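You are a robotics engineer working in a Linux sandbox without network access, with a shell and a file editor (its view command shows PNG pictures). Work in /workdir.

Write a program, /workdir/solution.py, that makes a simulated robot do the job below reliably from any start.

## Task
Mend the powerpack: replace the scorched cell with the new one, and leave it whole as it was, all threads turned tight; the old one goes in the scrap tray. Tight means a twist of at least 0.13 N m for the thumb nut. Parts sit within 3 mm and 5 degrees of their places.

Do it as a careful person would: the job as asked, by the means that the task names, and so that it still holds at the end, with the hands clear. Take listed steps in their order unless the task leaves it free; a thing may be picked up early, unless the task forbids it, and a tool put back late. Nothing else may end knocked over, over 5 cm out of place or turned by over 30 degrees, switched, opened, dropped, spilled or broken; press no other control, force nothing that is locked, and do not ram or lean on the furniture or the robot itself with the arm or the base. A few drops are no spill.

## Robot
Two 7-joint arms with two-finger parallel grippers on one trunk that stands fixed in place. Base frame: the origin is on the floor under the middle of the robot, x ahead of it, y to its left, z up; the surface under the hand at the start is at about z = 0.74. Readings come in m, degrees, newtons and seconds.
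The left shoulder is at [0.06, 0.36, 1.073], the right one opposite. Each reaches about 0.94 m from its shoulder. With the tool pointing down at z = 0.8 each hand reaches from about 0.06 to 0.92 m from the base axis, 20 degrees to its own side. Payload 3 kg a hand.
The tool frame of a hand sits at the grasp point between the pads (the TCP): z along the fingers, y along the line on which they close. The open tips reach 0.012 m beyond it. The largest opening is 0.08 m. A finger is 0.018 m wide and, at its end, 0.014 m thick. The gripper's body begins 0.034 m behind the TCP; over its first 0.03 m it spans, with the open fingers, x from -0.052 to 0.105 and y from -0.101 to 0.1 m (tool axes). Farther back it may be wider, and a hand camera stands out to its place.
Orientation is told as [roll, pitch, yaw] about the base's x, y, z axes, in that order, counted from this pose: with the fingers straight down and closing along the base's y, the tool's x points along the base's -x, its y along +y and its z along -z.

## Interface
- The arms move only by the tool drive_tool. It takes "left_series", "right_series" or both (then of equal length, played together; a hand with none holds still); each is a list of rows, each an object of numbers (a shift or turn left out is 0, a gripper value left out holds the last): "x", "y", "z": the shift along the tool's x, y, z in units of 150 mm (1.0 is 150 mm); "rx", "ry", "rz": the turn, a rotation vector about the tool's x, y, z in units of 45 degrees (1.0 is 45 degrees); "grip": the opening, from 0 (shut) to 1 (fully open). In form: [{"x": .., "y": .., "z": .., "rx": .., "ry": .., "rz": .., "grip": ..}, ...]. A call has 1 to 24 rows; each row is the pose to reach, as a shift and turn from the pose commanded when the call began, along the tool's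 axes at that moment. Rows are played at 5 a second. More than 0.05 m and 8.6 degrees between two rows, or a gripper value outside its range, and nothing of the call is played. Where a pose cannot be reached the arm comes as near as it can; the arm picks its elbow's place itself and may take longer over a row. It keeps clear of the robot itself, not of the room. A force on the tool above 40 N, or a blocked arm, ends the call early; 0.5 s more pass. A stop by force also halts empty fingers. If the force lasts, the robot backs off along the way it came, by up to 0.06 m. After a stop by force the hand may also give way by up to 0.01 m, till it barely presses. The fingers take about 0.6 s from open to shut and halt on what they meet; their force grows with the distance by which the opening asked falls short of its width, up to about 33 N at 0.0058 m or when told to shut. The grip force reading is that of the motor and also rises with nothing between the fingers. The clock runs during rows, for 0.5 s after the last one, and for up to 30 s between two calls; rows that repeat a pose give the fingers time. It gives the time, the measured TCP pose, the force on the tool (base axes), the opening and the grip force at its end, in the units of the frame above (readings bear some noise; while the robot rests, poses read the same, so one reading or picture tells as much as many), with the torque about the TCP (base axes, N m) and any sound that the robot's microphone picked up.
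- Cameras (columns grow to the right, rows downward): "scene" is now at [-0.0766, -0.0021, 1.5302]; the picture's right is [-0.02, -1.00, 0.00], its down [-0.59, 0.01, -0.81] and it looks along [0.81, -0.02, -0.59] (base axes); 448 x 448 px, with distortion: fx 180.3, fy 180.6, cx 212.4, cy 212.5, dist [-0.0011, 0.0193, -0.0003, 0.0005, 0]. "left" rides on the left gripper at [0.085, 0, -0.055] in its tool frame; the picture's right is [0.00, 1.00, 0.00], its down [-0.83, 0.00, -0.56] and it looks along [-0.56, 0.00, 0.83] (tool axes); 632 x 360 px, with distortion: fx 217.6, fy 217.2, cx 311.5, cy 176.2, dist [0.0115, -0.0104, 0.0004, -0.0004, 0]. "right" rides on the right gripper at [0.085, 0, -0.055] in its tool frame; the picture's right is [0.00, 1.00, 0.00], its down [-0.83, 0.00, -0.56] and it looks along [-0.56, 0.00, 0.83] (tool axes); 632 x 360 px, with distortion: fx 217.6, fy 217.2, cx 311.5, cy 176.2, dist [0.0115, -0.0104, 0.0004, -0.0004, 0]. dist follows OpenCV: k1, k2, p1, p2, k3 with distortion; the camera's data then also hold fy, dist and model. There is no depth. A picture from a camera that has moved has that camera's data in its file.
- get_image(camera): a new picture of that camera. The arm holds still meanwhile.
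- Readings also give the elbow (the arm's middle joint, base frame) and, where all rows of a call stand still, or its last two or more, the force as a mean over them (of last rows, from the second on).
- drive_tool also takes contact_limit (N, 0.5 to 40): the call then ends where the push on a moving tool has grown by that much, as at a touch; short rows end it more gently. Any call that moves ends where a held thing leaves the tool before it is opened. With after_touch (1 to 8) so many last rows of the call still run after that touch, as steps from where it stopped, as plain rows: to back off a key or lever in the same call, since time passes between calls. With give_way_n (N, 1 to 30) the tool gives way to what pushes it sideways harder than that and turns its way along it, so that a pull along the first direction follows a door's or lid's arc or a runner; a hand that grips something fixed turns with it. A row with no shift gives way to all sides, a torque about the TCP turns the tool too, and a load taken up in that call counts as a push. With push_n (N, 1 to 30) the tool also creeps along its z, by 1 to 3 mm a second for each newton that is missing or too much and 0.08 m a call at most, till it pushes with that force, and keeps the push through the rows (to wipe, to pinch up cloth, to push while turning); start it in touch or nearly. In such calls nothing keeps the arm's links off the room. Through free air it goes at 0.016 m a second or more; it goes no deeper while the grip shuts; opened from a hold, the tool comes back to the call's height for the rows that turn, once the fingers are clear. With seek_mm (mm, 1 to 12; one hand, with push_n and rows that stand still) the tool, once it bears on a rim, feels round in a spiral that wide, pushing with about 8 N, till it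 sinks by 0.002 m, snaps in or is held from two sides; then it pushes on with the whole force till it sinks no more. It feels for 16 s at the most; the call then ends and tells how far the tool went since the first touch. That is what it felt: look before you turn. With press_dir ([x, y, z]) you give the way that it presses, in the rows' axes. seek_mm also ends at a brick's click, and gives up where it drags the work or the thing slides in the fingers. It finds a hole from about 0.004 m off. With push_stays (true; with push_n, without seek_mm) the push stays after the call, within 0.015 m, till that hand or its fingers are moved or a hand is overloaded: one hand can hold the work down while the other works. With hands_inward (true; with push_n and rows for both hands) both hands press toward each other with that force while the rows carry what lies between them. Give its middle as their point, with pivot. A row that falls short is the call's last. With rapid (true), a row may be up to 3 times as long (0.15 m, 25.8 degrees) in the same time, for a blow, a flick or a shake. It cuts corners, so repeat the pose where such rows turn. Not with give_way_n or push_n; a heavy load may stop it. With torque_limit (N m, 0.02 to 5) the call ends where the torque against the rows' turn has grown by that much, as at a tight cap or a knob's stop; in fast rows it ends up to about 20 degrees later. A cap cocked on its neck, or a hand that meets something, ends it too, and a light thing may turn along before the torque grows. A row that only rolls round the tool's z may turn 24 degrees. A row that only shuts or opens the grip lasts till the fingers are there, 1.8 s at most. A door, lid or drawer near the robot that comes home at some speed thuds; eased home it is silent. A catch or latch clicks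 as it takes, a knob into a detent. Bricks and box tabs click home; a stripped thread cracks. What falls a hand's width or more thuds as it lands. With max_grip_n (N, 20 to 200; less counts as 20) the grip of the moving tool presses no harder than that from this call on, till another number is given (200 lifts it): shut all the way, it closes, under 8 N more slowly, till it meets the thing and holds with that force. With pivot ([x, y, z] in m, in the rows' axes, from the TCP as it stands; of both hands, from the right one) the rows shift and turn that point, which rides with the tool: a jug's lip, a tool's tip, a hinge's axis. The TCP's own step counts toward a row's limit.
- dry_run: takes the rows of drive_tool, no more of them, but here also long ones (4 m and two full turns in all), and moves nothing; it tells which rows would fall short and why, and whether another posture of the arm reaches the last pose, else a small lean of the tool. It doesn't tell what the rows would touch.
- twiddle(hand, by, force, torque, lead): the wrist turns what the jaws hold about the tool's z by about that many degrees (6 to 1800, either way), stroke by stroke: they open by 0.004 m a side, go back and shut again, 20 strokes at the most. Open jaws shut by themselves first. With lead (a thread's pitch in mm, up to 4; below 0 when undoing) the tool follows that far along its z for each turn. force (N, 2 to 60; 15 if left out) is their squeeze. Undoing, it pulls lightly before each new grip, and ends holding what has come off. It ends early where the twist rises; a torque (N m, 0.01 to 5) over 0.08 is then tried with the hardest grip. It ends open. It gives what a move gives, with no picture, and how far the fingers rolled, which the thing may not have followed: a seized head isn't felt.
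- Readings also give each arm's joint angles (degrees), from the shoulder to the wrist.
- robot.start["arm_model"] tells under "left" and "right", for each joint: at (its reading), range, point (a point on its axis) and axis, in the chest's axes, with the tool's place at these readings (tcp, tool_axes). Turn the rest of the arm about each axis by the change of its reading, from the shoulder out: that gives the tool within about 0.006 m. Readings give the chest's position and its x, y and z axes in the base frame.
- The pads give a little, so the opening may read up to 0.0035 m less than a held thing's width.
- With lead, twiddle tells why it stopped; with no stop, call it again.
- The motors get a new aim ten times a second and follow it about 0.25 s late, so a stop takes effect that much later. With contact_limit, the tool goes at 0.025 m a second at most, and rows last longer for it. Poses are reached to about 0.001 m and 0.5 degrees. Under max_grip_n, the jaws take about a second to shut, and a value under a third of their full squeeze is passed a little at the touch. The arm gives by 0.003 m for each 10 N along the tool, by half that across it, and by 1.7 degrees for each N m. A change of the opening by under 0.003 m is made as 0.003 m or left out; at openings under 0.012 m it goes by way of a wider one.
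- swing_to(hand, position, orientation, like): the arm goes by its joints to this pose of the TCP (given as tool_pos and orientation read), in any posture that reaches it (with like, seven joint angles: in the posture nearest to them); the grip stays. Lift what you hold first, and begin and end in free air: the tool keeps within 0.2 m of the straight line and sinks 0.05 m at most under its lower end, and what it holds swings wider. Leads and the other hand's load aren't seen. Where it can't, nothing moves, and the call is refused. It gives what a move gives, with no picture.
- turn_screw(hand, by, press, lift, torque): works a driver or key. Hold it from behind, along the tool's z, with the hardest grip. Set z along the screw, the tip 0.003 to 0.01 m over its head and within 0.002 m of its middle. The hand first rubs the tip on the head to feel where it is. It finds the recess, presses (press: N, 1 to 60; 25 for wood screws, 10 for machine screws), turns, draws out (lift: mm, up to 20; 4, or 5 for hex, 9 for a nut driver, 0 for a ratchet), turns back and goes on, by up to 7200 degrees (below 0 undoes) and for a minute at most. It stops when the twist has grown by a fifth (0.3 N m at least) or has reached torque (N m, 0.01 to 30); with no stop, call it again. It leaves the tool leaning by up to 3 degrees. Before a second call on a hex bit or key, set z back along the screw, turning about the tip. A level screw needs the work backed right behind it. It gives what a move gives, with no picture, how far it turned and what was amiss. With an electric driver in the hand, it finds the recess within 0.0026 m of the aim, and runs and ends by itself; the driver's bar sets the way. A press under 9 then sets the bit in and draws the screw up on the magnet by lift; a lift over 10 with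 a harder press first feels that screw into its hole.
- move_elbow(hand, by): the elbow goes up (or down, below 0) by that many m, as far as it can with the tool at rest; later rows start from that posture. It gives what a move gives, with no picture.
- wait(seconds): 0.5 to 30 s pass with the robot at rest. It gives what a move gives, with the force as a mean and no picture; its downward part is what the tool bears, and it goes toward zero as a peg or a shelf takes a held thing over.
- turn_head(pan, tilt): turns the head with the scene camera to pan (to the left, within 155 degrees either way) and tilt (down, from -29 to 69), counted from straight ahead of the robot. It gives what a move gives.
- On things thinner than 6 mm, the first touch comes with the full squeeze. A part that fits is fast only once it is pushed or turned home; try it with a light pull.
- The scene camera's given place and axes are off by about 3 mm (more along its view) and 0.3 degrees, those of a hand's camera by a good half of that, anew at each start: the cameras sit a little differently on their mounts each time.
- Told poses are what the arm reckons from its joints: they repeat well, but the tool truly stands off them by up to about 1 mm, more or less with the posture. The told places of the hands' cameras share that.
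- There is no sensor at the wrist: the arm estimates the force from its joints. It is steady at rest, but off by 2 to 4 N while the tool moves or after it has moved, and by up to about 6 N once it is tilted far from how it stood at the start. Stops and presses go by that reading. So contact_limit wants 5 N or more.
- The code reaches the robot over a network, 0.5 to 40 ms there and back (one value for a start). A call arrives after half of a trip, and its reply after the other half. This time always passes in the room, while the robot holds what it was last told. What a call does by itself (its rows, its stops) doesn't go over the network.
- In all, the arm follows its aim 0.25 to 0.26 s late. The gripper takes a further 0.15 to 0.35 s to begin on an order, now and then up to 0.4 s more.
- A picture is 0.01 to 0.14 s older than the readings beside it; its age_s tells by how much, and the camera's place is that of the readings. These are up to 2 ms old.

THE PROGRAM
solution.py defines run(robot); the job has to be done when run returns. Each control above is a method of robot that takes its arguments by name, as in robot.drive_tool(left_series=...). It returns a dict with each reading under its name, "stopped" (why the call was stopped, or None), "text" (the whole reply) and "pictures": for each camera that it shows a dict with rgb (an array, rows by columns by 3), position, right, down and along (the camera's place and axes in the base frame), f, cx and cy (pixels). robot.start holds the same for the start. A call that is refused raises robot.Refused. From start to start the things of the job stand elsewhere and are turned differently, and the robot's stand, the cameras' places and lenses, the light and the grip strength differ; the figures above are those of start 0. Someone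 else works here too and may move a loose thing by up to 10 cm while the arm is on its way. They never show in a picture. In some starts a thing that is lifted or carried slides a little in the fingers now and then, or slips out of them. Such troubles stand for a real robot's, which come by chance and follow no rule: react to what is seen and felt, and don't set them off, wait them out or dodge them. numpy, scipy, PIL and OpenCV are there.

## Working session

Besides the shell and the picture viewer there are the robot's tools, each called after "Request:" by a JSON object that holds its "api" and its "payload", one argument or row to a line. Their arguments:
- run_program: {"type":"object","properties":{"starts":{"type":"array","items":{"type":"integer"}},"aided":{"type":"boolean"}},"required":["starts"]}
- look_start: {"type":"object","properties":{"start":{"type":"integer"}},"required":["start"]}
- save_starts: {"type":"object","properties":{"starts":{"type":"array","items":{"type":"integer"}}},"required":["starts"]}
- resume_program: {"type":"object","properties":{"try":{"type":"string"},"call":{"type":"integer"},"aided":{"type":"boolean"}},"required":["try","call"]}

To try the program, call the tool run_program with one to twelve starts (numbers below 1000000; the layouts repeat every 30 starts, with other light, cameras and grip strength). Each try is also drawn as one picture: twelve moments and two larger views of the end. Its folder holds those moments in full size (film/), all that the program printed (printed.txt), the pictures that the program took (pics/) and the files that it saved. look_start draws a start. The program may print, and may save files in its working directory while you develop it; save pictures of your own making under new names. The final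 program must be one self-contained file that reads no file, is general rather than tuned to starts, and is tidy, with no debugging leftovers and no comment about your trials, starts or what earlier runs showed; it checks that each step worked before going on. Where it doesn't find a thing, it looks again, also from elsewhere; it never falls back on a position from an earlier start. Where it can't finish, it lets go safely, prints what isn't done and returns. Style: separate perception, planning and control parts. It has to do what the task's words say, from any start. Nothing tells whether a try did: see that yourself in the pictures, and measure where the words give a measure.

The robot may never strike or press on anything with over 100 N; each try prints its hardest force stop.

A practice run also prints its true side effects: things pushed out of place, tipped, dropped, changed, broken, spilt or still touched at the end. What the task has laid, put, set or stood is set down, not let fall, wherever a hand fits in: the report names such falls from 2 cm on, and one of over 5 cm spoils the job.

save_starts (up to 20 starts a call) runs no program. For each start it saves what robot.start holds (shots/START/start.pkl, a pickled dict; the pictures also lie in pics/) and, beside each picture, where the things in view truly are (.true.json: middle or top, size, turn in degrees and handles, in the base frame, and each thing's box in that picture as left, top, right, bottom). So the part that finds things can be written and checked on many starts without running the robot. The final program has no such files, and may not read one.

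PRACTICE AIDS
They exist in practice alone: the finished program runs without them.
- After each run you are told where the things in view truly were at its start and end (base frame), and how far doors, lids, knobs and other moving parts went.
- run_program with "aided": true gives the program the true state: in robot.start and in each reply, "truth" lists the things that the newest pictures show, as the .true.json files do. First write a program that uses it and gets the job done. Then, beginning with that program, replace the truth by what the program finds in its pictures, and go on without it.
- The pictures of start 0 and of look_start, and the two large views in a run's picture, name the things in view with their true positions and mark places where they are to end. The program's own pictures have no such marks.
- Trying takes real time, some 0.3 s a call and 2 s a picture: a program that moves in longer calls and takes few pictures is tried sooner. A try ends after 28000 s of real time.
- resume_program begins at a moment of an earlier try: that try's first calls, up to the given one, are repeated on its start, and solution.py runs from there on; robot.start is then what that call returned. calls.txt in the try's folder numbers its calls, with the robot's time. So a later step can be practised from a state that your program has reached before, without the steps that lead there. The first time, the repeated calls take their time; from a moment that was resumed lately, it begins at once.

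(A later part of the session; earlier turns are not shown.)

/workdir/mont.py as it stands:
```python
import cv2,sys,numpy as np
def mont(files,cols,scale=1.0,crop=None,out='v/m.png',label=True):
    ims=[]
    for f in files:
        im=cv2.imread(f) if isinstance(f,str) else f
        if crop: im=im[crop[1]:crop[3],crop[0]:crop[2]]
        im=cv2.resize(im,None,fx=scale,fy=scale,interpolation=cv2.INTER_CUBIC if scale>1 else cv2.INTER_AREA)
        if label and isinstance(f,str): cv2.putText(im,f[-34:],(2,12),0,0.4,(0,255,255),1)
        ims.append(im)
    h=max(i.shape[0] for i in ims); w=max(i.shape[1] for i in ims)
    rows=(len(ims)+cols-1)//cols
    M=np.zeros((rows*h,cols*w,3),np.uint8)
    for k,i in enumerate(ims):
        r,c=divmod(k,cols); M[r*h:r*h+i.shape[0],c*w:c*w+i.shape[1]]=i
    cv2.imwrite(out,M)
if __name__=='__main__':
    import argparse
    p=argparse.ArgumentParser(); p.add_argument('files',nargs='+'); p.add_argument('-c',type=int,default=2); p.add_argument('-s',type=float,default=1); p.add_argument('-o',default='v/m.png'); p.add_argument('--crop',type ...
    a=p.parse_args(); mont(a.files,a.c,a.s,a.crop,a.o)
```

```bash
        if np.linalg.norm(pose[:3] - self.aim[:3]) > 0.001 or opening is not None:
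            self.move(pose, opening)

    def settle(self, pose):
        """Goes to the pose and makes up for what the arm falls short by."""
        self.travel(pose)
        for _ in range(2):
            if np.linalg.norm(self.pose[:3] - pose[:3]) < 0.0004:
                break
            self.aim[:3] = self.pose[:3]
            self.move(pose)

    def lower(self, height, step=0.002):
        """Goes straight down to the height or till it touches; gives how far above it stayed."""
        for _ in range(2):
            stopped = self._line(at(*self.aim[:2], height, *self.aim[3:]), step, contact_limit=self.TOUCH)
            if not stopped or self.pose[2] < height + 0.003:
                break
            if self.held and not self.holds():
                raise Mishap(f"the {self.held.name} has left the fingers")
        return self.pose[2] - height

    def set_opening(self, opening):
        self._drive([{}], self.aim, opening)

    def holds(self):
        return abs(self.gap - self.held.width) < 0.0045

    def take(self, thing, pose):
        """Shuts the fingers on the thing, which is at this pose."""
        self.set_opening(0.0)
        self.held, self.hold = thing, relative(self.pose, pose)
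        if not self.holds():
            self.release()
            raise Mishap(f"the fingers did not get the {thing.name}")
        if not thing.period:
            self.hold[[1, 3, 5]] = 0.0

    def release(self):
        self.set_opening(self.held.width + FINGER_ROOM)
        self.held = self.hold = None

    def placing(self, pose):
        """The hand's pose that puts the held thing at this pose."""
        return compose(pose, relative(self.hold, at()))

    def roll(self, angle, opening=None):
        """Turns about the hand's own axis."""
        count = int(np.ceil(abs(angle) / 23.0))
        rows = [{"rz": float(-angle * min(k, count) / count / self.TURN_UNIT)} for k in range(count + 2)]
        stopped = self._drive([{}] + rows[1:], self.aim + at(yaw=angle), opening)
        if stopped:
            raise Mishap(f"the wrist was stopped ({stopped})")

    def tighten(self, angle, torque):
        """Turns the nut between the fingers by the angle at most; tells whether the torque was reached."""
        reply = self.robot.twiddle(hand=self.side, by=angle, force=30, torque=torque, lead=THREAD_PITCH * 1000)
        self._read(reply)
        self.aim = self.pose.copy()
        return "torque" in (reply["stopped"] or "")

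    def look(self):
        picture = self.robot.get_image(camera=self.side)["pictures"][self.side]
        return View(picture, self.pose, self.mount, self.gap)


EOF
cat > src/50_job.py <<'EOF'
# ========================================================================= the job


class Unfinished(Exception):
    """The job cannot go on."""


class Job:
    TRIES = 4
    SURE = 0.4
    TIGHTENING = 0.2
    FEELING = np.concatenate([np.zeros((1, 3)), ring(0.0013, 0.0, count=6), ring(0.0026, 0.0, count=8)])

    def __init__(self, robot):
        self.right, self.left = Hand(robot, "right"), Hand(robot, "left")
        self.hand = self.right
        self.pack, self.tray, self.cover = Pack("powerpack"), Tray("scrap tray"), Cover("lid")
        self.new, self.old = Cell("new cell"), Cell("scorched cell", scorched=True)
        self.nuts = {end: Nut("thumb nut") for end in ENDS}
        self.table = Table([self.pack, self.tray, self.cover, self.new, self.old, *self.nuts.values()])
        self.cover_seat = self.socket = None

    # ---- the steps in their order

    def steps(self):
        """(what is to be done, how it is done, how it shows to be done)"""
        pack = self.pack
        return [
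            ("find the powerpack, the new cell and the tray", self.survey, lambda: len(pack.nuts) == 2),
            *[("take a thumb nut off", partial(self.remove_nut, end), lambda end=end: end not in pack.nuts) for end in ENDS],
            ("take the lid and the frame off", self.remove_cover, lambda: not pack.covered),
            ("put the scorched cell in the tray", self.scrap_old, self.old_in_tray),
            ("put the new cell in", self.insert_new, lambda: pack.cells.get(self.socket) is False),
            ("put the frame and the lid back", self.replace_cover, lambda: pack.covered),
            *[("screw a thumb nut on", partial(self.replace_nut, end), lambda end=end: pack.nuts.get(end, 1) < 0.003) for end in ENDS],
            *[("tighten a thumb nut", partial(self.tighten_nut, end), lambda end=end: pack.nuts.get(end, 1) < 0.0015) for end in ENDS * 2],
        ]

    def run(self):
        steps = self.steps()
        while steps and self.insist(*steps[0]):
            steps.pop(0)
        self.let_go()
        for hand in (self.left, self.right):
            hand.travel(RESTS[hand.side])
        return list(dict.fromkeys(what for what, _, _ in steps))

    def insist(self, what, step, done):
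        for _ in range(self.TRIES):
            try:
                step()
                self.inspect()
                if done():
                    return True
                raise Mishap("the picture does not show it done")
            except Mishap as mishap:
                print(f"While trying to {what}: {mishap}.")
                self.let_go()
                self.inspect()
        return False

    def survey(self):
        self.left.travel(RESTS["left"])
        views = [self.look_from(viewpoint) for viewpoint in VIEWPOINTS[:4]]
        for thing in (self.pack, self.tray, self.new):
            sureness, thing.pose = max((detect(view, thing, self.table.places(view, thing)) for view in views), key=lambda sight: sight[0])
            if sureness < self.SURE:
                thing.pose = None
                self.search(thing)
        self.pack.pose[5] = nearest_turn(self.pack.pose[5], 90, 180)
        self.calibrate()

    def calibrate(self):
        """Finds how the camera sits on the hand, from views of the pack from three sides."""
        self.inspect()
        views = [self.look_from(compose(self.pack.pose, pose)) for pose in (
            at(0.0, -0.045, 0.16, yaw=-90), at(0.01, 0.0, 0.185), at(0.0, 0.045, 0.16, yaw=90), at(0.0, 0.02, 0.23, yaw=90))]
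        fit = Fit(views, self.pack.shape, self.pack.pose, mount_free=(0.002,) * 3 + (0.2,) * 3)
        if fit.support < 0.6:
            raise Mishap("the views of the pack do not agree")
        self.pack.pose = fit.pose
        self.hand.mount += fit.mount_change
        self.cover_seat = relative(fit.pose, lettered_way(views[0], compose(fit.pose, at(z=COVER_SEAT))))

    def remove_nut(self, end):
        if end not in self.pack.nuts:
            return
        nut = self.nuts[end]
        self.turn_nut(end, self.pack.nuts[end], THREAD_LENGTH + 0.0014)
        self.hand.take(nut, compose(self.pack.pose, at(end * STUD_X, 0.0, NUT_SEAT + THREAD_LENGTH)))
        self.lift(0.012)
        self.park(nut)

    def remove_cover(self):
        if not self.pack.covered:
            return
        pose = compose(self.pack.pose, self.cover_seat)
        self.grasp(self.cover, pose, hand_over(self.cover, pose, self.pack.pose[5]))
        self.lift(0.04)
        self.park(self.cover)

    def scrap_old(self):
        scorched = [socket for socket, scorched in self.pack.cells.items() if scorched]
        if len(scorched) == 1:
            self.socket = scorched[0]
            pose = compose(self.pack.pose, at(SOCKET_X[self.socket], 0.0, SOCKET_FLOOR))
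            self.grasp(self.old, pose, hand_over(self.old, pose, self.pack.pose[5]))
            self.lift(0.03)
        elif self.old.pose is not None and not scorched:
            self.pick(self.old)
        else:
            raise Mishap("the scorched cell cannot be told from the others")
        self.close_in(self.tray, lambda: at(*self.tray.pose[:2], 0.94, yaw=self.hand.aim[5]))
        floor = self.tray.pose + at(z=TRAY_FLOOR)
        hand_poses = [hand_over(self.old, floor, yaw) for yaw in yaws_near(self.hand.aim[5])]
        yaw = self.table.freest(hand_poses, self.old.width + FINGER_ROOM, (self.tray,))[5]
        self.set_down(at(*floor[:3], yaw=yaw))

    def old_in_tray(self):
        if any(self.pack.cells.values()):
            return False
        self.close_in(self.old, lambda: at(*self.old.pose[:2], 0.91, yaw=90))
        middle = to_own(self.tray.pose, to_base(self.old.pose, [0.0, 0.0, CELL_TOP / 2]))
        return abs(middle[0]) < 0.045 and abs(middle[1]) < 0.033

    def insert_new(self):
        if self.socket in self.pack.cells:
            return
        self.pick(self.new)
        self.seat(at(SOCKET_X[self.socket], 0.0, SOCKET_FLOOR), HOLDER_TOP - SOCKET_FLOOR, 0.05)
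        self.pack.cells = {**self.pack.cells, self.socket: False}

    def replace_cover(self):
        if self.pack.covered:
            return
        self.pick(self.cover)
        self.seat(self.cover_seat, STUD_TOP - COVER_SEAT, 0.14)

    def replace_nut(self, end):
        rise = self.pack.nuts.get(end)
        if rise is None:
            self.pick(self.nuts[end])
            self.seat(at(end * STUD_X, 0.0, NUT_SEAT + THREAD_LENGTH, yaw=90), STUD_TOP - NUT_SEAT - THREAD_LENGTH, 0.0)
            rise = THREAD_LENGTH
        self.turn_nut(end, min(rise, THREAD_LENGTH), 0.0007)

    def tighten_nut(self, end):
        seat = compose(self.pack.pose, at(end * STUD_X, 0.0, NUT_SEAT + np.clip(self.pack.nuts[end], 0.0, 0.001)))
        self.reach(hand_over(Nut, seat, 150), Nut.width + 0.01)
        for _ in range(4):
            if self.hand.tighten(360, self.TIGHTENING):
                return
        raise Mishap("the nut does not get tight")

    # ---- looking

    def look(self):
        view = self.hand.look()
        if self.hand.held:
            view = view.without(to_base(self.hand.pose, to_base(self.hand.hold, self.hand.held.hull)))
        self.table.note(view)
        return view

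    def look_from(self, pose):
        self.hand.travel(pose, None if self.hand.held or self.hand.gap > 0.075 else Hand.FULL_OPENING)
        return self.look()

    def sight(self, thing, view):
        """Takes the thing's pose from the view, if that shows it where it was or near by."""
        sureness, pose = recognise(view, thing, thing.pose)
        if sureness < self.SURE:
            sureness, pose = detect(view, thing, self.table.places(view, thing, thing.pose))
        if sureness >= self.SURE:
            self.update(thing, pose)
        return sureness >= self.SURE

    @staticmethod
    def update(thing, pose):
        if thing.period and thing.pose is not None:
            pose[5] = nearest_turn(pose[5], thing.pose[5], thing.period)
        thing.pose = pose

    def search(self, thing):
        """Looks for the thing from one viewpoint after the other, the nearest to its last place first."""
        viewpoints = VIEWPOINTS
        if thing.pose is not None:
            viewpoints = sorted(VIEWPOINTS, key=lambda pose: apart(to_base(pose, [0.03, 0.0, 0.0]), thing.pose))
        for viewpoint in viewpoints:
            view = self.look_from(viewpoint)
            sureness, pose = detect(view, thing, self.table.places(view, thing))
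            if sureness >= self.SURE:
                return self.update(thing, pose)
        raise Unfinished(f"the {thing.name} is not to be seen")

    def close_in(self, thing, viewpoint):
        """Looks at the thing from the viewpoint for its pose, till it is seen where it was expected."""
        for _ in range(5):
            expected, view = thing.pose, self.look_from(viewpoint())
            if not self.sight(thing, view):
                self.search(thing)
            elif apart(thing.pose, expected) < 0.012 and thing.pose[4] == expected[4]:
                return view
        raise Mishap(f"the {thing.name} is not seen in one place")

    def inspect(self):
        """Looks where the pack is and what is on it."""
        for _ in range(3):
            seen = read_pack(self.look_from(compose(self.pack.pose, at(0.0, -0.01, 0.18, yaw=-90))), self.pack)
            if seen is None:
                self.search(self.pack)
                continue
            moved = apart(seen.pose, self.pack.pose)
            vars(self.pack).update(vars(seen))
            if moved < 0.012:
                return
        raise Mishap("the powerpack is not seen in one place")

    def check_hold(self):
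        """Looks how the held thing sits in the fingers; gives the view."""
        hand, view = self.hand, self.hand.look()
        fit = read_hold(view, hand.held, hand.hold)
        if not hand.holds():
            raise Mishap(f"the {hand.held.name} has left the fingers")
        if fit.support > self.SURE:
            hand.hold = fit.pose

    # ---- handling

    def reach(self, hand_pose, opening):
        """Brings the open fingers down to this pose."""
        self.hand.travel(hand_pose + at(z=0.035), opening)
        self.hand.settle(hand_pose + at(z=0.02))
        if self.hand.lower(hand_pose[2], 0.004) > 0.002:
            raise Mishap("the fingers met something on the way down")

    def grasp(self, thing, pose, hand_pose):
        self.reach(hand_pose, thing.width + FINGER_ROOM)
        self.hand.take(thing, pose)
        thing.pose = None

    def lift(self, height):
        self.hand.move(self.hand.aim + at(z=height), step=0.006)

    def grip_on(self, thing):
        """The hand's pose for picking the thing up from the table."""
        if thing.period:
            yaws = [yaw for yaw in nearest_turn(thing.pose[5], 90, 180) + np.array([0, -180, 180]) if YAW_RANGE[0] <= yaw <= YAW_RANGE[1]]
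        else:
            yaws = yaws_near(90)
        return self.table.freest([hand_over(thing, thing.pose, yaw) for yaw in yaws], thing.width + 2 * FINGER_ROOM, (thing,))

    def pick(self, thing):
        if not reaches(self.hand.side, thing.pose) and self.hand is self.right:
            self.hand_across(thing)
        view = self.close_in(thing, lambda: self.grip_on(thing) + at(z=0.07))
        if thing is self.cover:
            thing.pose = lettered_way(view, thing.pose)
        hand_pose = self.grip_on(thing) if thing.period else hand_over(thing, thing.pose, self.hand.aim[5])
        self.grasp(thing, thing.pose, hand_pose)
        self.lift(0.012)

    def hand_across(self, thing):
        """The left arm brings the thing to where the right one reaches it."""
        self.right.travel(RESTS["right"])
        self.hand = self.left
        self.pick(thing)
        self.park(thing)
        self.left.travel(RESTS["left"])
        self.hand = self.right

    def park(self, thing):
        if thing.period:
            yaws = [self.hand.aim[5] + self.hand.hold[5]]
        else:
            yaws = yaws_near(90)[:13:4]
        pose = self.table.parking(thing, self.pack.pose + at(x=-0.14), yaws, {"right", self.hand.side})
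        if pose is None:
            raise Unfinished(f"there is no free place for the {thing.name}")
        self.set_down(pose)

    def set_down(self, pose):
        hand, thing = self.hand, self.hand.held
        hand.travel(hand.placing(pose) + at(z=0.03))
        self.check_hold()
        hand_pose = hand.placing(pose)
        hand.travel(hand_pose + at(z=0.008))
        if hand.lower(hand_pose[2] - 0.0015) > 0.006:
            raise Mishap(f"something is in the way of the {thing.name}")
        hand.release()
        thing.pose = pose
        self.lift(0.03)

    def seat(self, place, depth, aside):
        """Puts the held thing into its place on the pack, which it enters `depth` above its seat."""
        hand, thing = self.hand, self.hand.held
        above = at(z=STUD_TOP + 0.025 - place[2])
        hand.travel(hand.placing(compose(self.pack.pose, place)) + above)
        self.check_hold()
        for offset in self.FEELING:
            hand_pose = hand.placing(compose(self.pack.pose, place + at(*offset)))
            hand.settle(hand_pose + at(z=depth + 0.004))
            if hand.lower(hand_pose[2] - 0.002) < 0.002 + min(depth / 2, 0.004):
                hand.release()
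                return
            hand.move(at(*hand.aim[:2], hand_pose[2] + depth + 0.004, *hand.aim[3:]), step=0.006)
        raise Mishap(f"the {thing.name} does not go into its place")

    def turn_nut(self, end, rise, goal):
        """Turns the nut by half turns till it should stand at the goal's height above its seat."""
        hand, way = self.hand, np.sign(goal - rise)
        seat = compose(self.pack.pose, at(end * STUD_X, 0.0, NUT_SEAT))
        opening = Nut.width + 0.01

        def grip_at(height):
            return hand_over(Nut, seat + at(z=np.clip(height, 0.0, THREAD_LENGTH)), 90 - 90 * way)

        if apart(hand.aim, seat) > 0.003 or abs(hand.aim[5] - grip_at(rise)[5]) > 8:
            self.reach(grip_at(rise), opening)
        for height in np.arange(rise, goal, way * THREAD_PITCH / 2):
            hand.move(grip_at(height + way * THREAD_PITCH / 4), opening)
            hand.roll(180 * way, 0.0)
            if abs(hand.gap - Nut.width) > 0.003:
                raise Mishap("the fingers do not hold the thumb nut")
            hand.roll(-180 * way, opening)

    def let_go(self):
        """Sets down what the hand still holds and leaves it open and clear."""
        hand, thing = self.hand, self.hand.held
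        if thing:
            hand.set_opening(0.0)
            if hand.holds():
                self.park(thing)
            else:
                thing.pose = at(*hand.pose[:2], TABLE, yaw=hand.pose[5] + hand.hold[5])
                hand.release()
        elif hand.gap < 0.03:
            hand.set_opening(0.032)
        hand.rise()
        if hand is self.left:
            hand.travel(RESTS["left"])
            self.hand = self.right


def run(robot):
    job = Job(robot)
    undone = job.run()
    print("Not done: " + "; ".join(undone) + "." if undone else "The powerpack is mended.")
EOF
cat > dev/hook.py <<'EOF'


# ---- development hooks
import json as _json, sys as _sys
_LOG=[]; _T=[0.0]; _OUT=open('trace.txt','w')
def say(*a):
    print('%6.1f'%_T[0],*a,file=_OUT,flush=True)
np.set_printoptions(suppress=True,linewidth=200,precision=2)
def _f(p): return 'None' if p is None else '[%.1f %.1f %.1f | %.1f %.1f %.1f]'%(p[0]*1e3,p[1]*1e3,p[2]*1e3,*p[3:])
class _Spy:
    def __init__(s,r): s.r=r; s.start=r.start; s.Refused=r.Refused; s.n=0; s.truth=None
    def __getattr__(s,name):
        def call(**k):
            s.n+=1
            rep=getattr(s.r,name)(**k)
            if 't' in rep: _T[0]=rep['t']
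            if rep.get('stopped'): say('  #%d STOP'%s.n,name,rep['stopped'][:150],rep.get('right_tool_pos'),rep.get('right_force'))
            if name=='twiddle': say('  #%d twiddle'%s.n,rep.get('fingers rolled'),rep['right_tool_pos'],rep['right_orientation'])
            extra=[l for l in rep.get('text','').split('\n') if any(w in l for w in ('sound','heard','thud','click','crack','short'))]
            if extra: say('  #%d'%s.n,extra)
            if name=='get_image':
                t=rep.get('truth'); s.truth=(t['things'] if isinstance(t,dict) else t) or []
            return rep
        return call
_look=Hand.look
def _look2(self):
    v=_look(self); r=self.robot
    _LOG.append(dict(n=r.n,side=self.side,pose=self.pose.tolist(),mount=self.mount.tolist(),gap=self.gap,truth=r.truth,t=_T[0],held=self.held and self.held.name,hold=None if self.hold is None else self.hold.tolist(),by=[_sys._getframe(k).f_code.co_name for k in (1,2,3,4,5)]))
    _json.dump(_LOG,open('log.json','w')); _look2.spy=r
    return v
Hand.look=_look2
_NAMES={'powerpack':('powerpack base','contact lid'),'lid':('contact lid',),'thumb nut':('thumb nut',),'new cell':('new cell',),'scorched cell':('scorched cell',),'scrap tray':('scrap tray',)}
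def _true(name,pose):
    c=[x for x in (_look2.spy.truth or []) if x['name'] in _NAMES[name][:1] and 'centre' in x]
    if not c or pose is None: return ''
    x=min(c,key=lambda x:np.hypot(x['centre'][0]-pose[0],x['centre'][1]-pose[1])); return 'true %s yaw %s tilt %s'%(x['centre'],x['yaw'],x.get('tilt'))
def _wrap(cls,name,after=None):
    f=getattr(cls,name)
    def g(self,*a,**k):
        if after is None: say('#%d'%self.hand.robot.n,name,*[getattr(x,'name',None) or (_f(x) if isinstance(x,np.ndarray) else x if not callable(x) else '') for x in a])
        r=f(self,*a,**k)
        if after: after(self,r,*a)
        return r
    setattr(cls,name,g)
for _n in ('insist','search','pick','park','set_down','seat','turn_nut','let_go','hand_across','stand_up','grasp'):
    if hasattr(Job,_n): _wrap(Job,_n)
_wrap(Job,'inspect',lambda s,r:say('  #%d pack'%s.hand.robot.n,_f(s.pack.pose),s.pack.covered,s.pack.cells,{k:round(float(v)*1e3,1) for k,v in s.pack.nuts.items()},_true('powerpack',s.pack.pose)))
_wrap(Job,'sight',lambda s,r,t,v:say('  #%d sight'%s.hand.robot.n,t.name,r,_f(t.pose),_true(t.name,t.pose)))
_wrap(Job,'calibrate',lambda s,r:say('  mount',_f(s.hand.mount),'seat',_f(s.cover_seat)))
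_wrap(Hand,'lower',lambda s,r,*a:say('  #%d lower left %.1f'%(s.robot.n,r*1e3),_f(s.pose)))
_wrap(Hand,'take',lambda s,r,*a:say('  #%d take'%s.robot.n,s.gap,_f(s.hold)))
_rh=read_hold
def read_hold(view,thing,hold):
    f=_rh(view,thing,hold); w=compose(view.frame,f.pose); c=to_base(w,[0,0,{'lid':0.0165,'thumb nut':0.0065}.get(thing.name,0.033)])
    say('  #%d hold'%_look2.spy.n,_f(f.pose),'%.2f'%f.support,'centre',(c*1e3).round(1),_true(thing.name,w)); return f
_run=run
def run(robot):
    try: _run(_Spy(robot))
    finally: say('end')
EOF
cat > mk.sh <<'EOF'
#!/bin/sh
cd /workdir; cat src/*.py > solution.py
[ "$1" = dev ] && cat dev/hook.py $2 >> solution.py
python3 -m py_compile solution.py && wc -l solution.py
EOF
chmod +x mk.sh; ./mk.sh dev; python3 -c "
import os;os.chdir('/tmp');exec(open('/workdir/solution.py').read())"
```

```text
1230 solution.py
```

Request:
{"api": "run_program", "payload": {
  "starts": [1,3],
  "aided": true
}}

```text
start 1: the program ran to its end; ended at 1026 s after 691 calls; force stops 0; side effects: none; picture: runs/020_start1/film.png
truly, at the start (base frame, m): cell frame middle [0.563, -0.045, 0.81], turned -90.0 degrees; contact lid middle [0.563, -0.045, 0.822], turned -90.0 degrees; battery cell middle [0.563, -0.011, 0.781], turned -90.0 degrees; battery cell middle [0.563, -0.034, 0.781], turned -90.0 degrees; new cell middle [0.443, 0.103, 0.773], turned 100.0 degrees; battery cell middle [0.563, -0.079, 0.781], turned -90.0 degrees; thumb nut middle [0.563, 0.018, 0.836], turned -90.0 degrees; thumb nut middle [0.563, -0.108, 0.836], turned -90.0 degrees; scorched cell middle [0.563, -0.056, 0.781], turned -90.0 degrees; scrap tray top [0.585, -0.195, 0.744], turned -90.0 degrees; swab tube middle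 [0.47, -0.294, 0.785], turned -90.0 degrees; lens fluid bottle middle [0.48, -0.347, 0.774], turned -90.0 degrees; red lens brush middle [0.38, -0.312, 0.788], turned -90.0 degrees; air blower middle [0.385, -0.377, 0.798], turned -90.0 degrees; putty pot middle [0.475, -0.417, 0.769], turned -90.0 degrees; cleaning caddy middle [0.483, -0.372, 0.752], turned -90.0 degrees
truly, at the end (base frame, m): cell frame middle [0.463, 0.037, 0.744], turned 105.0 degrees; contact lid middle [0.409, 0.065, 0.747], turned -81.0 degrees; battery cell middle [0.558, -0.008, 0.781], turned -81.0 degrees; battery cell middle [0.562, -0.031, 0.781], turned -80.0 degrees; new cell middle [0.565, -0.052, 0.781], turned 111.0 degrees; battery cell middle [0.569, -0.075, 0.781], turned -81.0 degrees; thumb nut middle [0.369, -0.052, 0.746], turned -105.0 degrees; thumb nut middle [0.424, -0.046, 0.746], turned 18.0 degrees; scorched cell middle [0.585, -0.193, 0.777], turned -76.0 degrees; scrap tray top [0.585, -0.195, 0.744], turned -90.0 degrees; screen spray middle [0.39, -0.444, 0.795], turned -90.0 degrees; air blower middle [0.385, -0.377, 0.798], turned -90.0 degrees; putty pot middle [0.475, -0.417, 0.769], turned -90.0 degrees; red lens brush middle [0.38, -0.312, 0.788], turned -90.0 degrees; lens fluid bottle middle [0.48, -0.347, 0.774], turned -90.0 degrees; swab tube middle [0.47, -0.294, 0.785], turned -90.0 degrees
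While trying to put the frame and the lid back: the lid does not go into its place.
While trying to put the frame and the lid back: the lid does not go into its place.
While trying to put the frame and the lid back: the lid does not go into its place.
While trying to put the frame and the lid back: the lid does not go into its place.
Not done: put the frame and the lid back; screw a thumb nut on; tighten a thumb nut.

start 3: the program crashed; ended at 400 s after 215 calls; force stops 0; side effects: none; picture: runs/020_start3/film.png
truly, at the start (base frame, m): cell frame middle [0.513, 0.055, 0.81], turned -90.0 degrees; contact lid middle [0.513, 0.055, 0.822], turned -90.0 degrees; new cell middle [0.463, 0.266, 0.773], turned 59.0 degrees; thumb nut middle [0.513, 0.118, 0.836], turned -90.0 degrees; thumb nut middle [0.513, -0.008, 0.836], turned -90.0 degrees; scrap tray top [0.468, -0.091, 0.744], turned 11.0 degrees; swab tube middle [0.42, -0.194, 0.785], turned -90.0 degrees; teal keycap middle [0.543, 0.388, 0.745], turned -83.0 degrees; scrap tray middle [0.468, -0.091, 0.752], turned 11.0 degrees; grey keycap middle [0.543, 0.34, 0.745], turned -90.0 degrees; teal keycap middle [0.596, 0.388, 0.745], turned -83.0 degrees; orange keycap middle [0.596, 0.34, 0.745], turned -97.0 degrees; orange keycap middle [0.543, 0.292, 0.745], turned -90.0 degrees; lens fluid bottle middle [0.43, -0.247, 0.774], turned -90.0 degrees; grey keycap middle [0.596, 0.292, 0.745], turned -97.0 degrees; cleaning caddy middle [0.433, -0.272, 0.752], turned -90.0 degrees
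truly, at the end (base frame, m): cell frame middle [0.507, 0.056, 0.81], turned -75.0 degrees; contact lid middle [0.393, 0.164, 0.747], turned -75.0 degrees; battery cell middle [0.498, 0.088, 0.781], turned -75.0 degrees; battery cell middle [0.503, 0.067, 0.781], turned -75.0 degrees; new cell middle [0.463, 0.266, 0.773], turned 59.0 degrees; battery cell middle [0.515, 0.023, 0.781], turned -75.0 degrees; thumb nut middle [0.336, 0.103, 0.746], turned -168.0 degrees; thumb nut middle [0.369, 0.055, 0.746], turned 178.0 degrees; scorched cell middle [0.509, 0.045, 0.781], turned -75.0 degrees; scrap tray top [0.468, -0.091, 0.744], turned 11.0 degrees; putty pot middle [0.425, -0.317, 0.769], turned -90.0 degrees; lens fluid bottle middle [0.43, -0.247, 0.774], turned -90.0 degrees; swab tube middle [0.42, -0.194, 0.785], turned -90.0 degrees; cleaning caddy middle [0.433, -0.272, 0.752], turned -90.0 degrees; screen spray middle [0.34, -0.344, 0.795], turned -90.0 degrees; air blower middle [0.335, -0.277, 0.798], turned -90.0 degrees
Traceback (most recent call last):
  File "solution.py", line 1229, in run
    try: _run(_Spy(robot))
         ~~~~^^^^^^^^^^^^^
  File "solution.py", line 1170, in run
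    undone = job.run()
  File "solution.py", line 865, in run
    while steps and self.insist(*steps[0]):
                    ~~~~~~~~~~~^^^^^^^^^^^
  File "solution.py", line 1212, in g
    r=f(self,*a,**k)
  File "solution.py", line 876, in insist
    self.inspect()
    ~~~~~~~~~~~~^^
  File "solution.py", line 1212, in g
    r=f(self,*a,**k)
  File "solution.py", line 1034, in inspect
    self.search(self.pack)
    ~~~~~~~~~~~^^^^^^^^^^^
  File "solution.py", line 1212, in g
    r=f(self,*a,**k)
  File "solution.py", line 1017, in search
    raise Unfinished(f"the {thing.name} is not to be seen")
<run_path>.Unfinished: the powerpack is not to be seen
```

```bash
cd /workdir; wc -l src/*; cut -c1-210 runs/020_start1/trace.txt | head -90
```

```text
   18 src/00_head.py
  276 src/10_geometry.py
  284 src/20_percept.py
  103 src/30_plan.py
  143 src/40_control.py
  347 src/50_job.py
 1171 total
   0.0 #0 insist find the powerpack, the new cell and the tray  
  18.8   #14 pack [562.1 -44.5 740.0 | 0.0 0.0 89.7] True {0: False, 1: False, 2: False, 3: False} {-1: 1.1, 1: 0.6} true [0.563, -0.045, 0.79] yaw -90.0 tilt 0
  31.9   mount [-0.1 0.7 1.1 | -0.1 0.0 0.1] seat [0.0 0.0 66.0 | 0.0 -0.0 -0.0]
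  39.5   #30 pack [563.4 -44.9 740.0 | 0.0 0.0 89.9] True {0: False, 1: False, 2: False, 3: False} {-1: 0.8, 1: 0.4} true [0.563, -0.045, 0.79] yaw -90.0 tilt 0
  39.5 #30 insist take a thumb nut off  
  39.5 #30 turn_nut -1 0.0008361881681595573 0.0064
  45.0   #34 lower left 0.1 [563.1 -108.2 844.4 | 0.0 0.1 0.1]
 141.5   #77 take 0.0201 [0.1 0.0 -13.9 | 0.0 0.1 0.0]
 142.8 #78 park thumb nut
 142.8 #78 set_down [424.0 -44.0 740.0 | 0.0 0.0 90.0]
 148.6   #82 hold [-1.2 -0.2 -13.0 | 0.1 -5.0 0.0] 0.84 centre [424.  -46.2 776.4] true [0.424, -0.047, 0.775] yaw 3.0 tilt 0
 151.4   #84 STOP drive_tool stopped in row 6 (right hand): the force on the tool changed by as much as was asked; the commanded pose now lies on the row's line, as far along as t [0.424, -0.0424, 0.7545] [-0.6
 152.5   #85 STOP drive_tool stopped in row 3 (right hand): the force on the tool changed by as much as was asked; the commanded pose now lies on the row's line, as far along as t [0.424, -0.0425, 0.7545] [-0.2
 152.5   #85 lower left 3.2 [424.0 -42.5 754.5 | -0.5 5.0 90.1]
 161.4   #91 pack [556.9 -45.3 740.0 | 0.0 0.0 93.6] True {0: False, 1: False, 2: False, 3: False} {1: 0.5} true [0.557, -0.045, 0.79] yaw -86.0 tilt 0
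 161.4 #91 insist take a thumb nut off  
 161.4 #91 turn_nut 1 0.0004667896247686487 0.0064
 167.4   #95 lower left 0.0 [553.2 17.4 844.0 | -0.1 -0.1 -0.3]
 271.2   #141 take 0.0195 [-0.4 0.0 -14.1 | 0.0 -0.3 0.0]
 272.5 #142 park thumb nut
 272.5 #142 set_down [368.0 -52.0 740.0 | 0.0 0.0 150.0]
 279.9   #146 hold [0.8 -0.1 -12.4 | 0.0 -4.0 0.0] 0.85 centre [367.4 -50.9 778.2] true [0.367, -0.051, 0.776] yaw -105.0 tilt 0
 282.6   #148 STOP drive_tool stopped in row 5 (right hand): the force on the tool changed by as much as was asked; the commanded pose now lies on the row's line, as far along as t [0.3684, -0.0522, 0.7548] [-1
 283.5   #149 STOP drive_tool stopped in row 2 (right hand): the force on the tool changed by as much as was asked; the commanded pose now lies on the row's line, as far along as t [0.3682, -0.0521, 0.7548] [-1
 283.5   #149 lower left 3.9 [368.2 -52.1 754.8 | -0.1 3.9 150.2]
 293.8 #155 search powerpack
 312.2   #165 pack [563.9 -23.8 740.0 | 0.0 0.0 102.9] True {0: False, 1: False, 2: False, 3: False} {} true [0.568, -0.044, 0.79] yaw -77.0 tilt 0
 312.2 #165 insist take the lid and the frame off  
 312.2 #165 grasp lid [563.9 -23.8 806.0 | 0.0 -0.0 102.9] [563.9 -23.8 828.5 | 0.0 0.0 102.9]
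 321.7   #171 lower left 0.6 [563.6 -24.6 829.1 | 0.0 0.0 103.0]
 323.4   #172 take 0.0434 [0.7 -0.4 -22.8 | 0.0 -0.0 -0.1]
 325.5 #173 park lid
 325.5 #173 set_down [384.0 136.0 740.0 | 0.0 0.0 102.9]
 330.8   #177 hold [-4.1 -1.0 -24.8 | 0.1 2.9 -1.0] 0.49 centre [385.6 131.9 784.1] true [0.388, 0.115, 0.786] yaw -77.0 tilt 0
 333.6   #179 lower left 2.3 [382.2 138.8 765.8 | 0.0 -1.8 103.4]
 342.7   #185 pack [562.5 -22.6 740.0 | 0.0 0.0 103.0] False {0: True, 1: False, 2: False} {} true [0.568, -0.044, 0.79] yaw -77.0 tilt 0
 342.7 #185 insist put the scorched cell in the tray  
 342.7 #185 grasp scorched cell [570.1 -55.6 748.0 | 0.0 -0.0 103.0] [570.1 -55.6 811.0 | 0.0 0.0 103.0]
 350.2   #189 lower left 0.0 [570.4 -55.0 811.0 | 0.0 0.0 103.0]
 351.6   #190 take 0.017 [-0.4 0.0 -63.0 | 0.0 -0.0 0.0]
 357.1   #194 sight scrap tray True [585.0 -192.0 740.0 | 0.0 0.0 0.1] true [0.585, -0.195, 0.752] yaw -90.0 tilt 0
 357.1 #194 set_down [585.0 -192.0 744.0 | 0.0 0.0 105.0]
 359.0   #196 hold [1.0 -0.3 -61.7 | 0.0 -1.7 0.0] 0.69 centre [ 584.7 -191.   808.3] true [0.585, -0.191, 0.807] yaw -76.0 tilt 0
 361.6   #198 STOP drive_tool stopped in row 5 (right hand): the force on the tool changed by as much as was asked; the commanded pose now lies on the row's line, as far along as t [0.5851, -0.1918, 0.8071] [-0
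 361.6   #198 lower left 2.9 [585.1 -191.8 807.1 | -0.1 1.3 104.9]
 370.3   #204 pack [562.6 -22.1 740.0 | 0.0 0.0 102.9] False {1: False, 2: False} {} true [0.568, -0.044, 0.79] yaw -77.0 tilt 0
 374.4   #207 sight scorched cell True [585.4 -192.8 744.0 | 0.0 0.0 105.0] true [0.585, -0.193, 0.777] yaw -76.0 tilt 0
 374.4 #207 insist put the new cell in  
 374.4 #207 pick new cell
 378.0   #210 sight new cell False [444.9 101.8 740.0 | 0.0 0.0 0.0] true [0.443, 0.103, 0.773] yaw 100.0 tilt 0
 378.0 #210 search new cell
 388.7   #216 sight new cell True [443.4 103.5 740.0 | 0.0 0.0 0.0] true [0.443, 0.103, 0.773] yaw 100.0 tilt 0
 388.7 #216 grasp new cell [443.4 103.5 740.0 | 0.0 0.0 0.0] [443.4 103.5 803.0 | 0.0 0.0 90.1]
 395.0   #221 lower left 0.1 [443.5 102.7 803.1 | -0.1 0.0 89.7]
 396.1   #222 take 0.017 [0.8 0.0 -63.2 | 0.0 0.1 0.0]
 397.4 #223 seat [-33.8 0.0 8.0 | 0.0 0.0 0.0] 0.022 0.05
 402.7   #227 hold [3.6 0.2 -65.7 | 0.1 1.5 0.0] 0.87 centre [569.4 -51.7 894.2] true [0.57, -0.056, 0.897] yaw 113.0 tilt 1
 406.4   #230 STOP drive_tool stopped in row 3 (right hand): the force on the tool changed by as much as was asked; the commanded pose now lies on the row's line, as far along as t [0.5723, -0.0602, 0.8394] [-0
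 407.5   #231 STOP drive_tool stopped in row 3 (right hand): the force on the tool changed by as much as was asked; the commanded pose now lies on the row's line, as far along as t [0.5723, -0.0602, 0.8394] [-0
 407.5   #231 lower left 27.8 [572.3 -60.2 839.4 | 0.1 -1.5 103.0]
 415.1   #236 STOP drive_tool stopped in row 16 (right hand): the force on the tool changed by as much as was asked; the commanded pose now lies on the row's line, as far along as  [0.571, -0.0585, 0.8145] [-0.
 415.1   #236 lower left 2.9 [571.0 -58.5 814.5 | -0.4 -1.5 103.0]
 421.9   #241 pack [562.8 -22.4 740.0 | 0.0 0.0 102.9] False {0: False, 1: False, 2: False} {} true [0.568, -0.045, 0.79] yaw -77.0 tilt 0
 421.9 #241 insist put the frame and the lid back  
 421.9 #241 pick lid
 426.6   #244 sight lid True [384.2 131.9 740.0 | 0.0 0.0 103.4] true [0.387, 0.119, 0.756] yaw -77.0 tilt 0
 426.6 #244 grasp lid [384.2 131.9 740.0 | 0.0 -0.0 -76.6] [384.2 131.9 762.5 | 0.0 0.0 103.4]
 431.7   #248 lower left 0.9 [384.3 131.1 763.4 | 0.0 0.1 103.2]
 433.4   #249 take 0.0434 [0.8 -0.1 -22.9 | -0.0 0.1 179.9]
 434.7 #250 seat [0.0 0.0 66.0 | 0.0 -0.0 -0.0] 0.033 0.14
 442.7   #254 hold [2.8 0.6 -24.4 | 0.2 -2.5 180.7] 0.51 centre [564.6 -24.5 878.8] true [0.56, -0.009, 0.88] yaw 103.0 tilt 0
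 447.1   #258 STOP drive_tool stopped in row 4 (right hand): the force on the tool changed by as much as was asked; the commanded pose now lies on the row's line, as far along as t [0.5619, -0.0197, 0.8621] [-2
 448.8   #259 STOP drive_tool stopped in row 6 (right hand): the force on the tool changed by as much as was asked; the commanded pose now lies on the row's line, as far along as t [0.5621, -0.019, 0.8566] [-0.
 448.8   #259 lower left 28.3 [562.1 -19.0 856.6 | 0.2 -2.3 -77.8]
 453.4   #263 STOP drive_tool stopped in row 5 (right hand): the force on the tool changed by as much as was asked; the commanded pose now lies on the row's line, as far along as t [0.5616, -0.0183, 0.8623] [-1
 454.7   #264 STOP drive_tool stopped in row 4 (right hand): the force on the tool changed by as much as was asked; the commanded pose now lies on the row's line, as far along as t [0.5615, -0.0182, 0.8623] [-1
 454.7   #264 lower left 34.0 [561.5 -18.2 862.3 | 0.3 -2.2 -77.8]
 460.6   #269 STOP drive_tool stopped in row 8 (right hand): the force on the tool changed by as much as was asked; the commanded pose now lies on the row's line, as far along as t [0.5613, -0.019, 0.8568] [-0.
 461.8   #270 STOP drive_tool stopped in row 3 (right hand): the force on the tool changed by as much as was asked; the commanded pose now lies on the row's line, as far along as t [0.5613, -0.019, 0.8568] [-0.
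 461.8   #270 lower left 28.5 [561.3 -19.0 856.8 | 0.2 -2.4 -77.8]
 466.9   #274 STOP drive_tool stopped in row 8 (right hand): the force on the tool changed by as much as was asked; the commanded pose now lies on the row's line, as far along as t [0.5604, -0.0198, 0.8568] [-1
 468.2   #275 STOP drive_tool stopped in row 4 (right hand): the force on the tool changed by as much as was asked; the commanded pose now lies on the row's line, as far along as t [0.5606, -0.0195, 0.8567] [-0
 468.2   #275 lower left 28.4 [560.6 -19.5 856.7 | 0.2 -2.3 -77.7]
 474.3   #280 STOP drive_tool stopped in row 8 (right hand): the force on the tool changed by as much as was asked; the commanded pose now lies on the row's line, as far along as t [0.5627, -0.0197, 0.8568] [-1
 475.6   #281 STOP drive_tool stopped in row 3 (right hand): the force on the tool changed by as much as was asked; the commanded pose now lies on the row's line, as far along as t [0.5621, -0.0199, 0.8567] [-1
 475.6   #281 lower left 28.4 [562.1 -19.9 856.7 | 0.1 -2.2 -77.9]
 480.8   #285 STOP drive_tool stopped in row 8 (right hand): the force on the tool changed by as much as was asked; the commanded pose now lies on the row's line, as far along as t [0.5634, -0.019, 0.8572] [0.0
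 482.0   #286 STOP drive_tool stopped in row 3 (right hand): the force on the tool changed by as much as was asked; the commanded pose now lies on the row's line, as far along as t [0.5629, -0.0188, 0.8566] [-0
 482.0   #286 lower left 28.3 [562.9 -18.8 856.6 | 0.4 -2.3 -78.0]
 487.5   #291 STOP drive_tool stopped in row 5 (right hand): the force on the tool changed by as much as was asked; the commanded pose now lies on the row's line, as far along as t [0.5627, -0.0183, 0.8617] [-1
```

```bash
cd /workdir && cut -c1-210 runs/020_start3/trace.txt | head -50
```

```text
   0.0 #0 insist find the powerpack, the new cell and the tray  
  18.8   #14 pack [512.7 55.6 740.0 | 0.0 0.0 90.0] True {0: False, 1: False, 2: False, 3: False} {-1: -0.3, 1: -0.3} true [0.513, 0.055, 0.79] yaw -90.0 tilt 0
  32.0   mount [0.2 0.3 -0.4 | -0.2 -0.1 0.1] seat [0.0 0.0 66.0 | 0.0 -0.0 -0.0]
  39.7   #30 pack [512.1 55.8 740.0 | 0.0 0.0 90.2] True {0: False, 1: False, 2: False, 3: False} {-1: -0.1, 1: 0.1} true [0.513, 0.055, 0.79] yaw -90.0 tilt 0
  39.7 #30 insist take a thumb nut off  
  39.7 #30 turn_nut -1 -0.0001361636063057503 0.0064
  46.9   #36 lower left 1.2 [512.4 -7.5 844.7 | 0.0 -0.2 0.2]
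 164.2   #88 take 0.0201 [-0.0 0.0 -14.0 | 0.0 -0.1 0.0]
 165.5 #89 park thumb nut
 165.5 #89 set_down [368.0 56.0 740.0 | 0.0 0.0 90.0]
 171.4   #93 hold [-0.3 0.1 -13.8 | -0.0 -4.9 0.0] 0.83 centre [368.   55.  776.3] true [0.369, 0.054, 0.776] yaw 178.0 tilt 0
 174.0   #95 STOP drive_tool stopped in row 5 (right hand): the force on the tool changed by as much as was asked; the commanded pose now lies on the row's line, as far along as t [0.3686, 0.0575, 0.7548] [0.4,
 174.0   #95 lower left 2.6 [368.6 57.5 754.8 | -0.1 5.0 90.1]
 183.0   #101 pack [500.7 55.3 740.0 | 0.0 0.0 99.8] True {0: False, 1: False, 2: False, 3: False} {1: 0.4} true [0.501, 0.055, 0.79] yaw -80.0 tilt 0
 183.0 #101 insist take a thumb nut off  
 183.0 #101 turn_nut 1 0.00040696965313768985 0.0064
 190.4   #107 lower left 0.6 [489.9 117.2 844.5 | 0.1 -0.3 0.0]
 294.5   #153 take 0.0197 [-0.0 0.0 -13.1 | 0.0 0.1 0.0]
 295.9 #154 park thumb nut
 295.9 #154 set_down [336.0 104.0 740.0 | 0.0 0.0 90.0]
 301.7   #158 hold [0.1 0.0 -12.1 | -0.0 -4.3 0.0] 0.84 centre [336.1 103.7 777.1] true [0.337, 0.104, 0.776] yaw -168.0 tilt 1
 304.4   #160 STOP drive_tool stopped in row 5 (right hand): the force on the tool changed by as much as was asked; the commanded pose now lies on the row's line, as far along as t [0.336, 0.1044, 0.7537] [0.4,
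 305.6   #161 STOP drive_tool stopped in row 3 (right hand): the force on the tool changed by as much as was asked; the commanded pose now lies on the row's line, as far along as t [0.336, 0.1044, 0.7537] [0.6,
 305.6   #161 lower left 3.1 [336.0 104.4 753.7 | 0.0 4.4 90.1]
 314.1   #167 pack [505.8 56.7 740.0 | 0.0 0.0 105.3] True {0: False, 1: False, 2: False, 3: False} {} true [0.507, 0.056, 0.79] yaw -75.0 tilt 0
 314.1 #167 insist take the lid and the frame off  
 314.1 #167 grasp lid [505.8 56.7 806.0 | 0.0 -0.0 105.3] [505.8 56.7 828.5 | 0.0 0.0 105.3]
 323.5   #173 lower left 0.0 [505.6 56.4 828.5 | 0.0 0.0 105.3]
 325.2   #174 take 0.0435 [0.2 -0.4 -22.3 | 0.0 -0.1 -0.0]
 327.3 #175 park lid
 327.3 #175 set_down [392.0 164.0 740.0 | 0.0 0.0 105.3]
 332.0   #179 hold [-0.0 0.2 -22.5 | -0.2 -0.1 -0.2] 0.89 centre [391.7 163.5 786.6] true [0.392, 0.163, 0.786] yaw -75.0 tilt 0
 334.8   #181 lower left 0.2 [391.8 164.2 761.2 | 0.4 -0.1 105.3]
 343.8 #187 search powerpack
 400.2 end
```

```bash
cd /workdir && ls runs/020_start3/pics/*_right.png | sed 's/.*\///' | tr '\n' ' '; echo; ls runs/020_start1/pics/*_right.png | sed 's/.*\///'| tr '\n' ' '; python3 mont.py runs/020_start3/pics/{167,179,187}_right.png runs/020_start1/pics/{155,165,177,185,227,254}_right.png -c 3 -s 0.98 -o v/a.png
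```

```text
000_right.png 006_right.png 008_right.png 010_right.png 013_right.png 017_right.png 020_right.png 024_right.png 027_right.png 031_right.png 036_right.png 117_right.png 126_right.png 191_right.png 201_right.png 214_right.png 223_right.png 227_right.png 231_right.png 234_right.png 237_right.png 239_right.png 242_right.png 244_right.png 246_right.png 248_right.png 250_right.png 254_right.png 
000_right.png 006_right.png 008_right.png 011_right.png 013_right.png 017_right.png 020_right.png 024_right.png 027_right.png 031_right.png 036_right.png 104_right.png 114_right.png 179_right.png 189_right.png 193_right.png 196_right.png 200_right.png 213_right.png 221_right.png 231_right.png 233_right.png 242_right.png 245_right.png 248_right.png 251_right.png 255_right.png 266_right.png 281_right.png 284_right.png 295_right.png 390_right.png 400_right.png 403_right.png 415_right.png 506_right.png 515_right.png 518_right.png 522_right.png 534_right.png 626_right.png 635_right.png 638_right.png 648_right.png 735_right.png 746_right.png [ WARN:0@0.021] global loadsave.cpp:275 findDecoder imread_('runs/020_start3/pics/167_right.png'): can't open/read file: check file path/integrity
Traceback (most recent call last):
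  File "/workdir/mont.py", line 19, in <module>
    a=p.parse_args(); mont(a.files,a.c,a.s,a.crop,a.o)
                      ~~~~^^^^^^^^^^^^^^^^^^^^^^^^^^^^
  File "/workdir/mont.py", line 7, in mont
    im=cv2.resize(im,None,fx=scale,fy=scale,interpolation=cv2.INTER_CUBIC if scale>1 else cv2.INTER_AREA)
cv2.error: OpenCV(4.12.0) /io/opencv/modules/imgproc/src/resize.cpp:4208: error: (-215:Assertion failed) !ssize.empty() in function 'resize'
```

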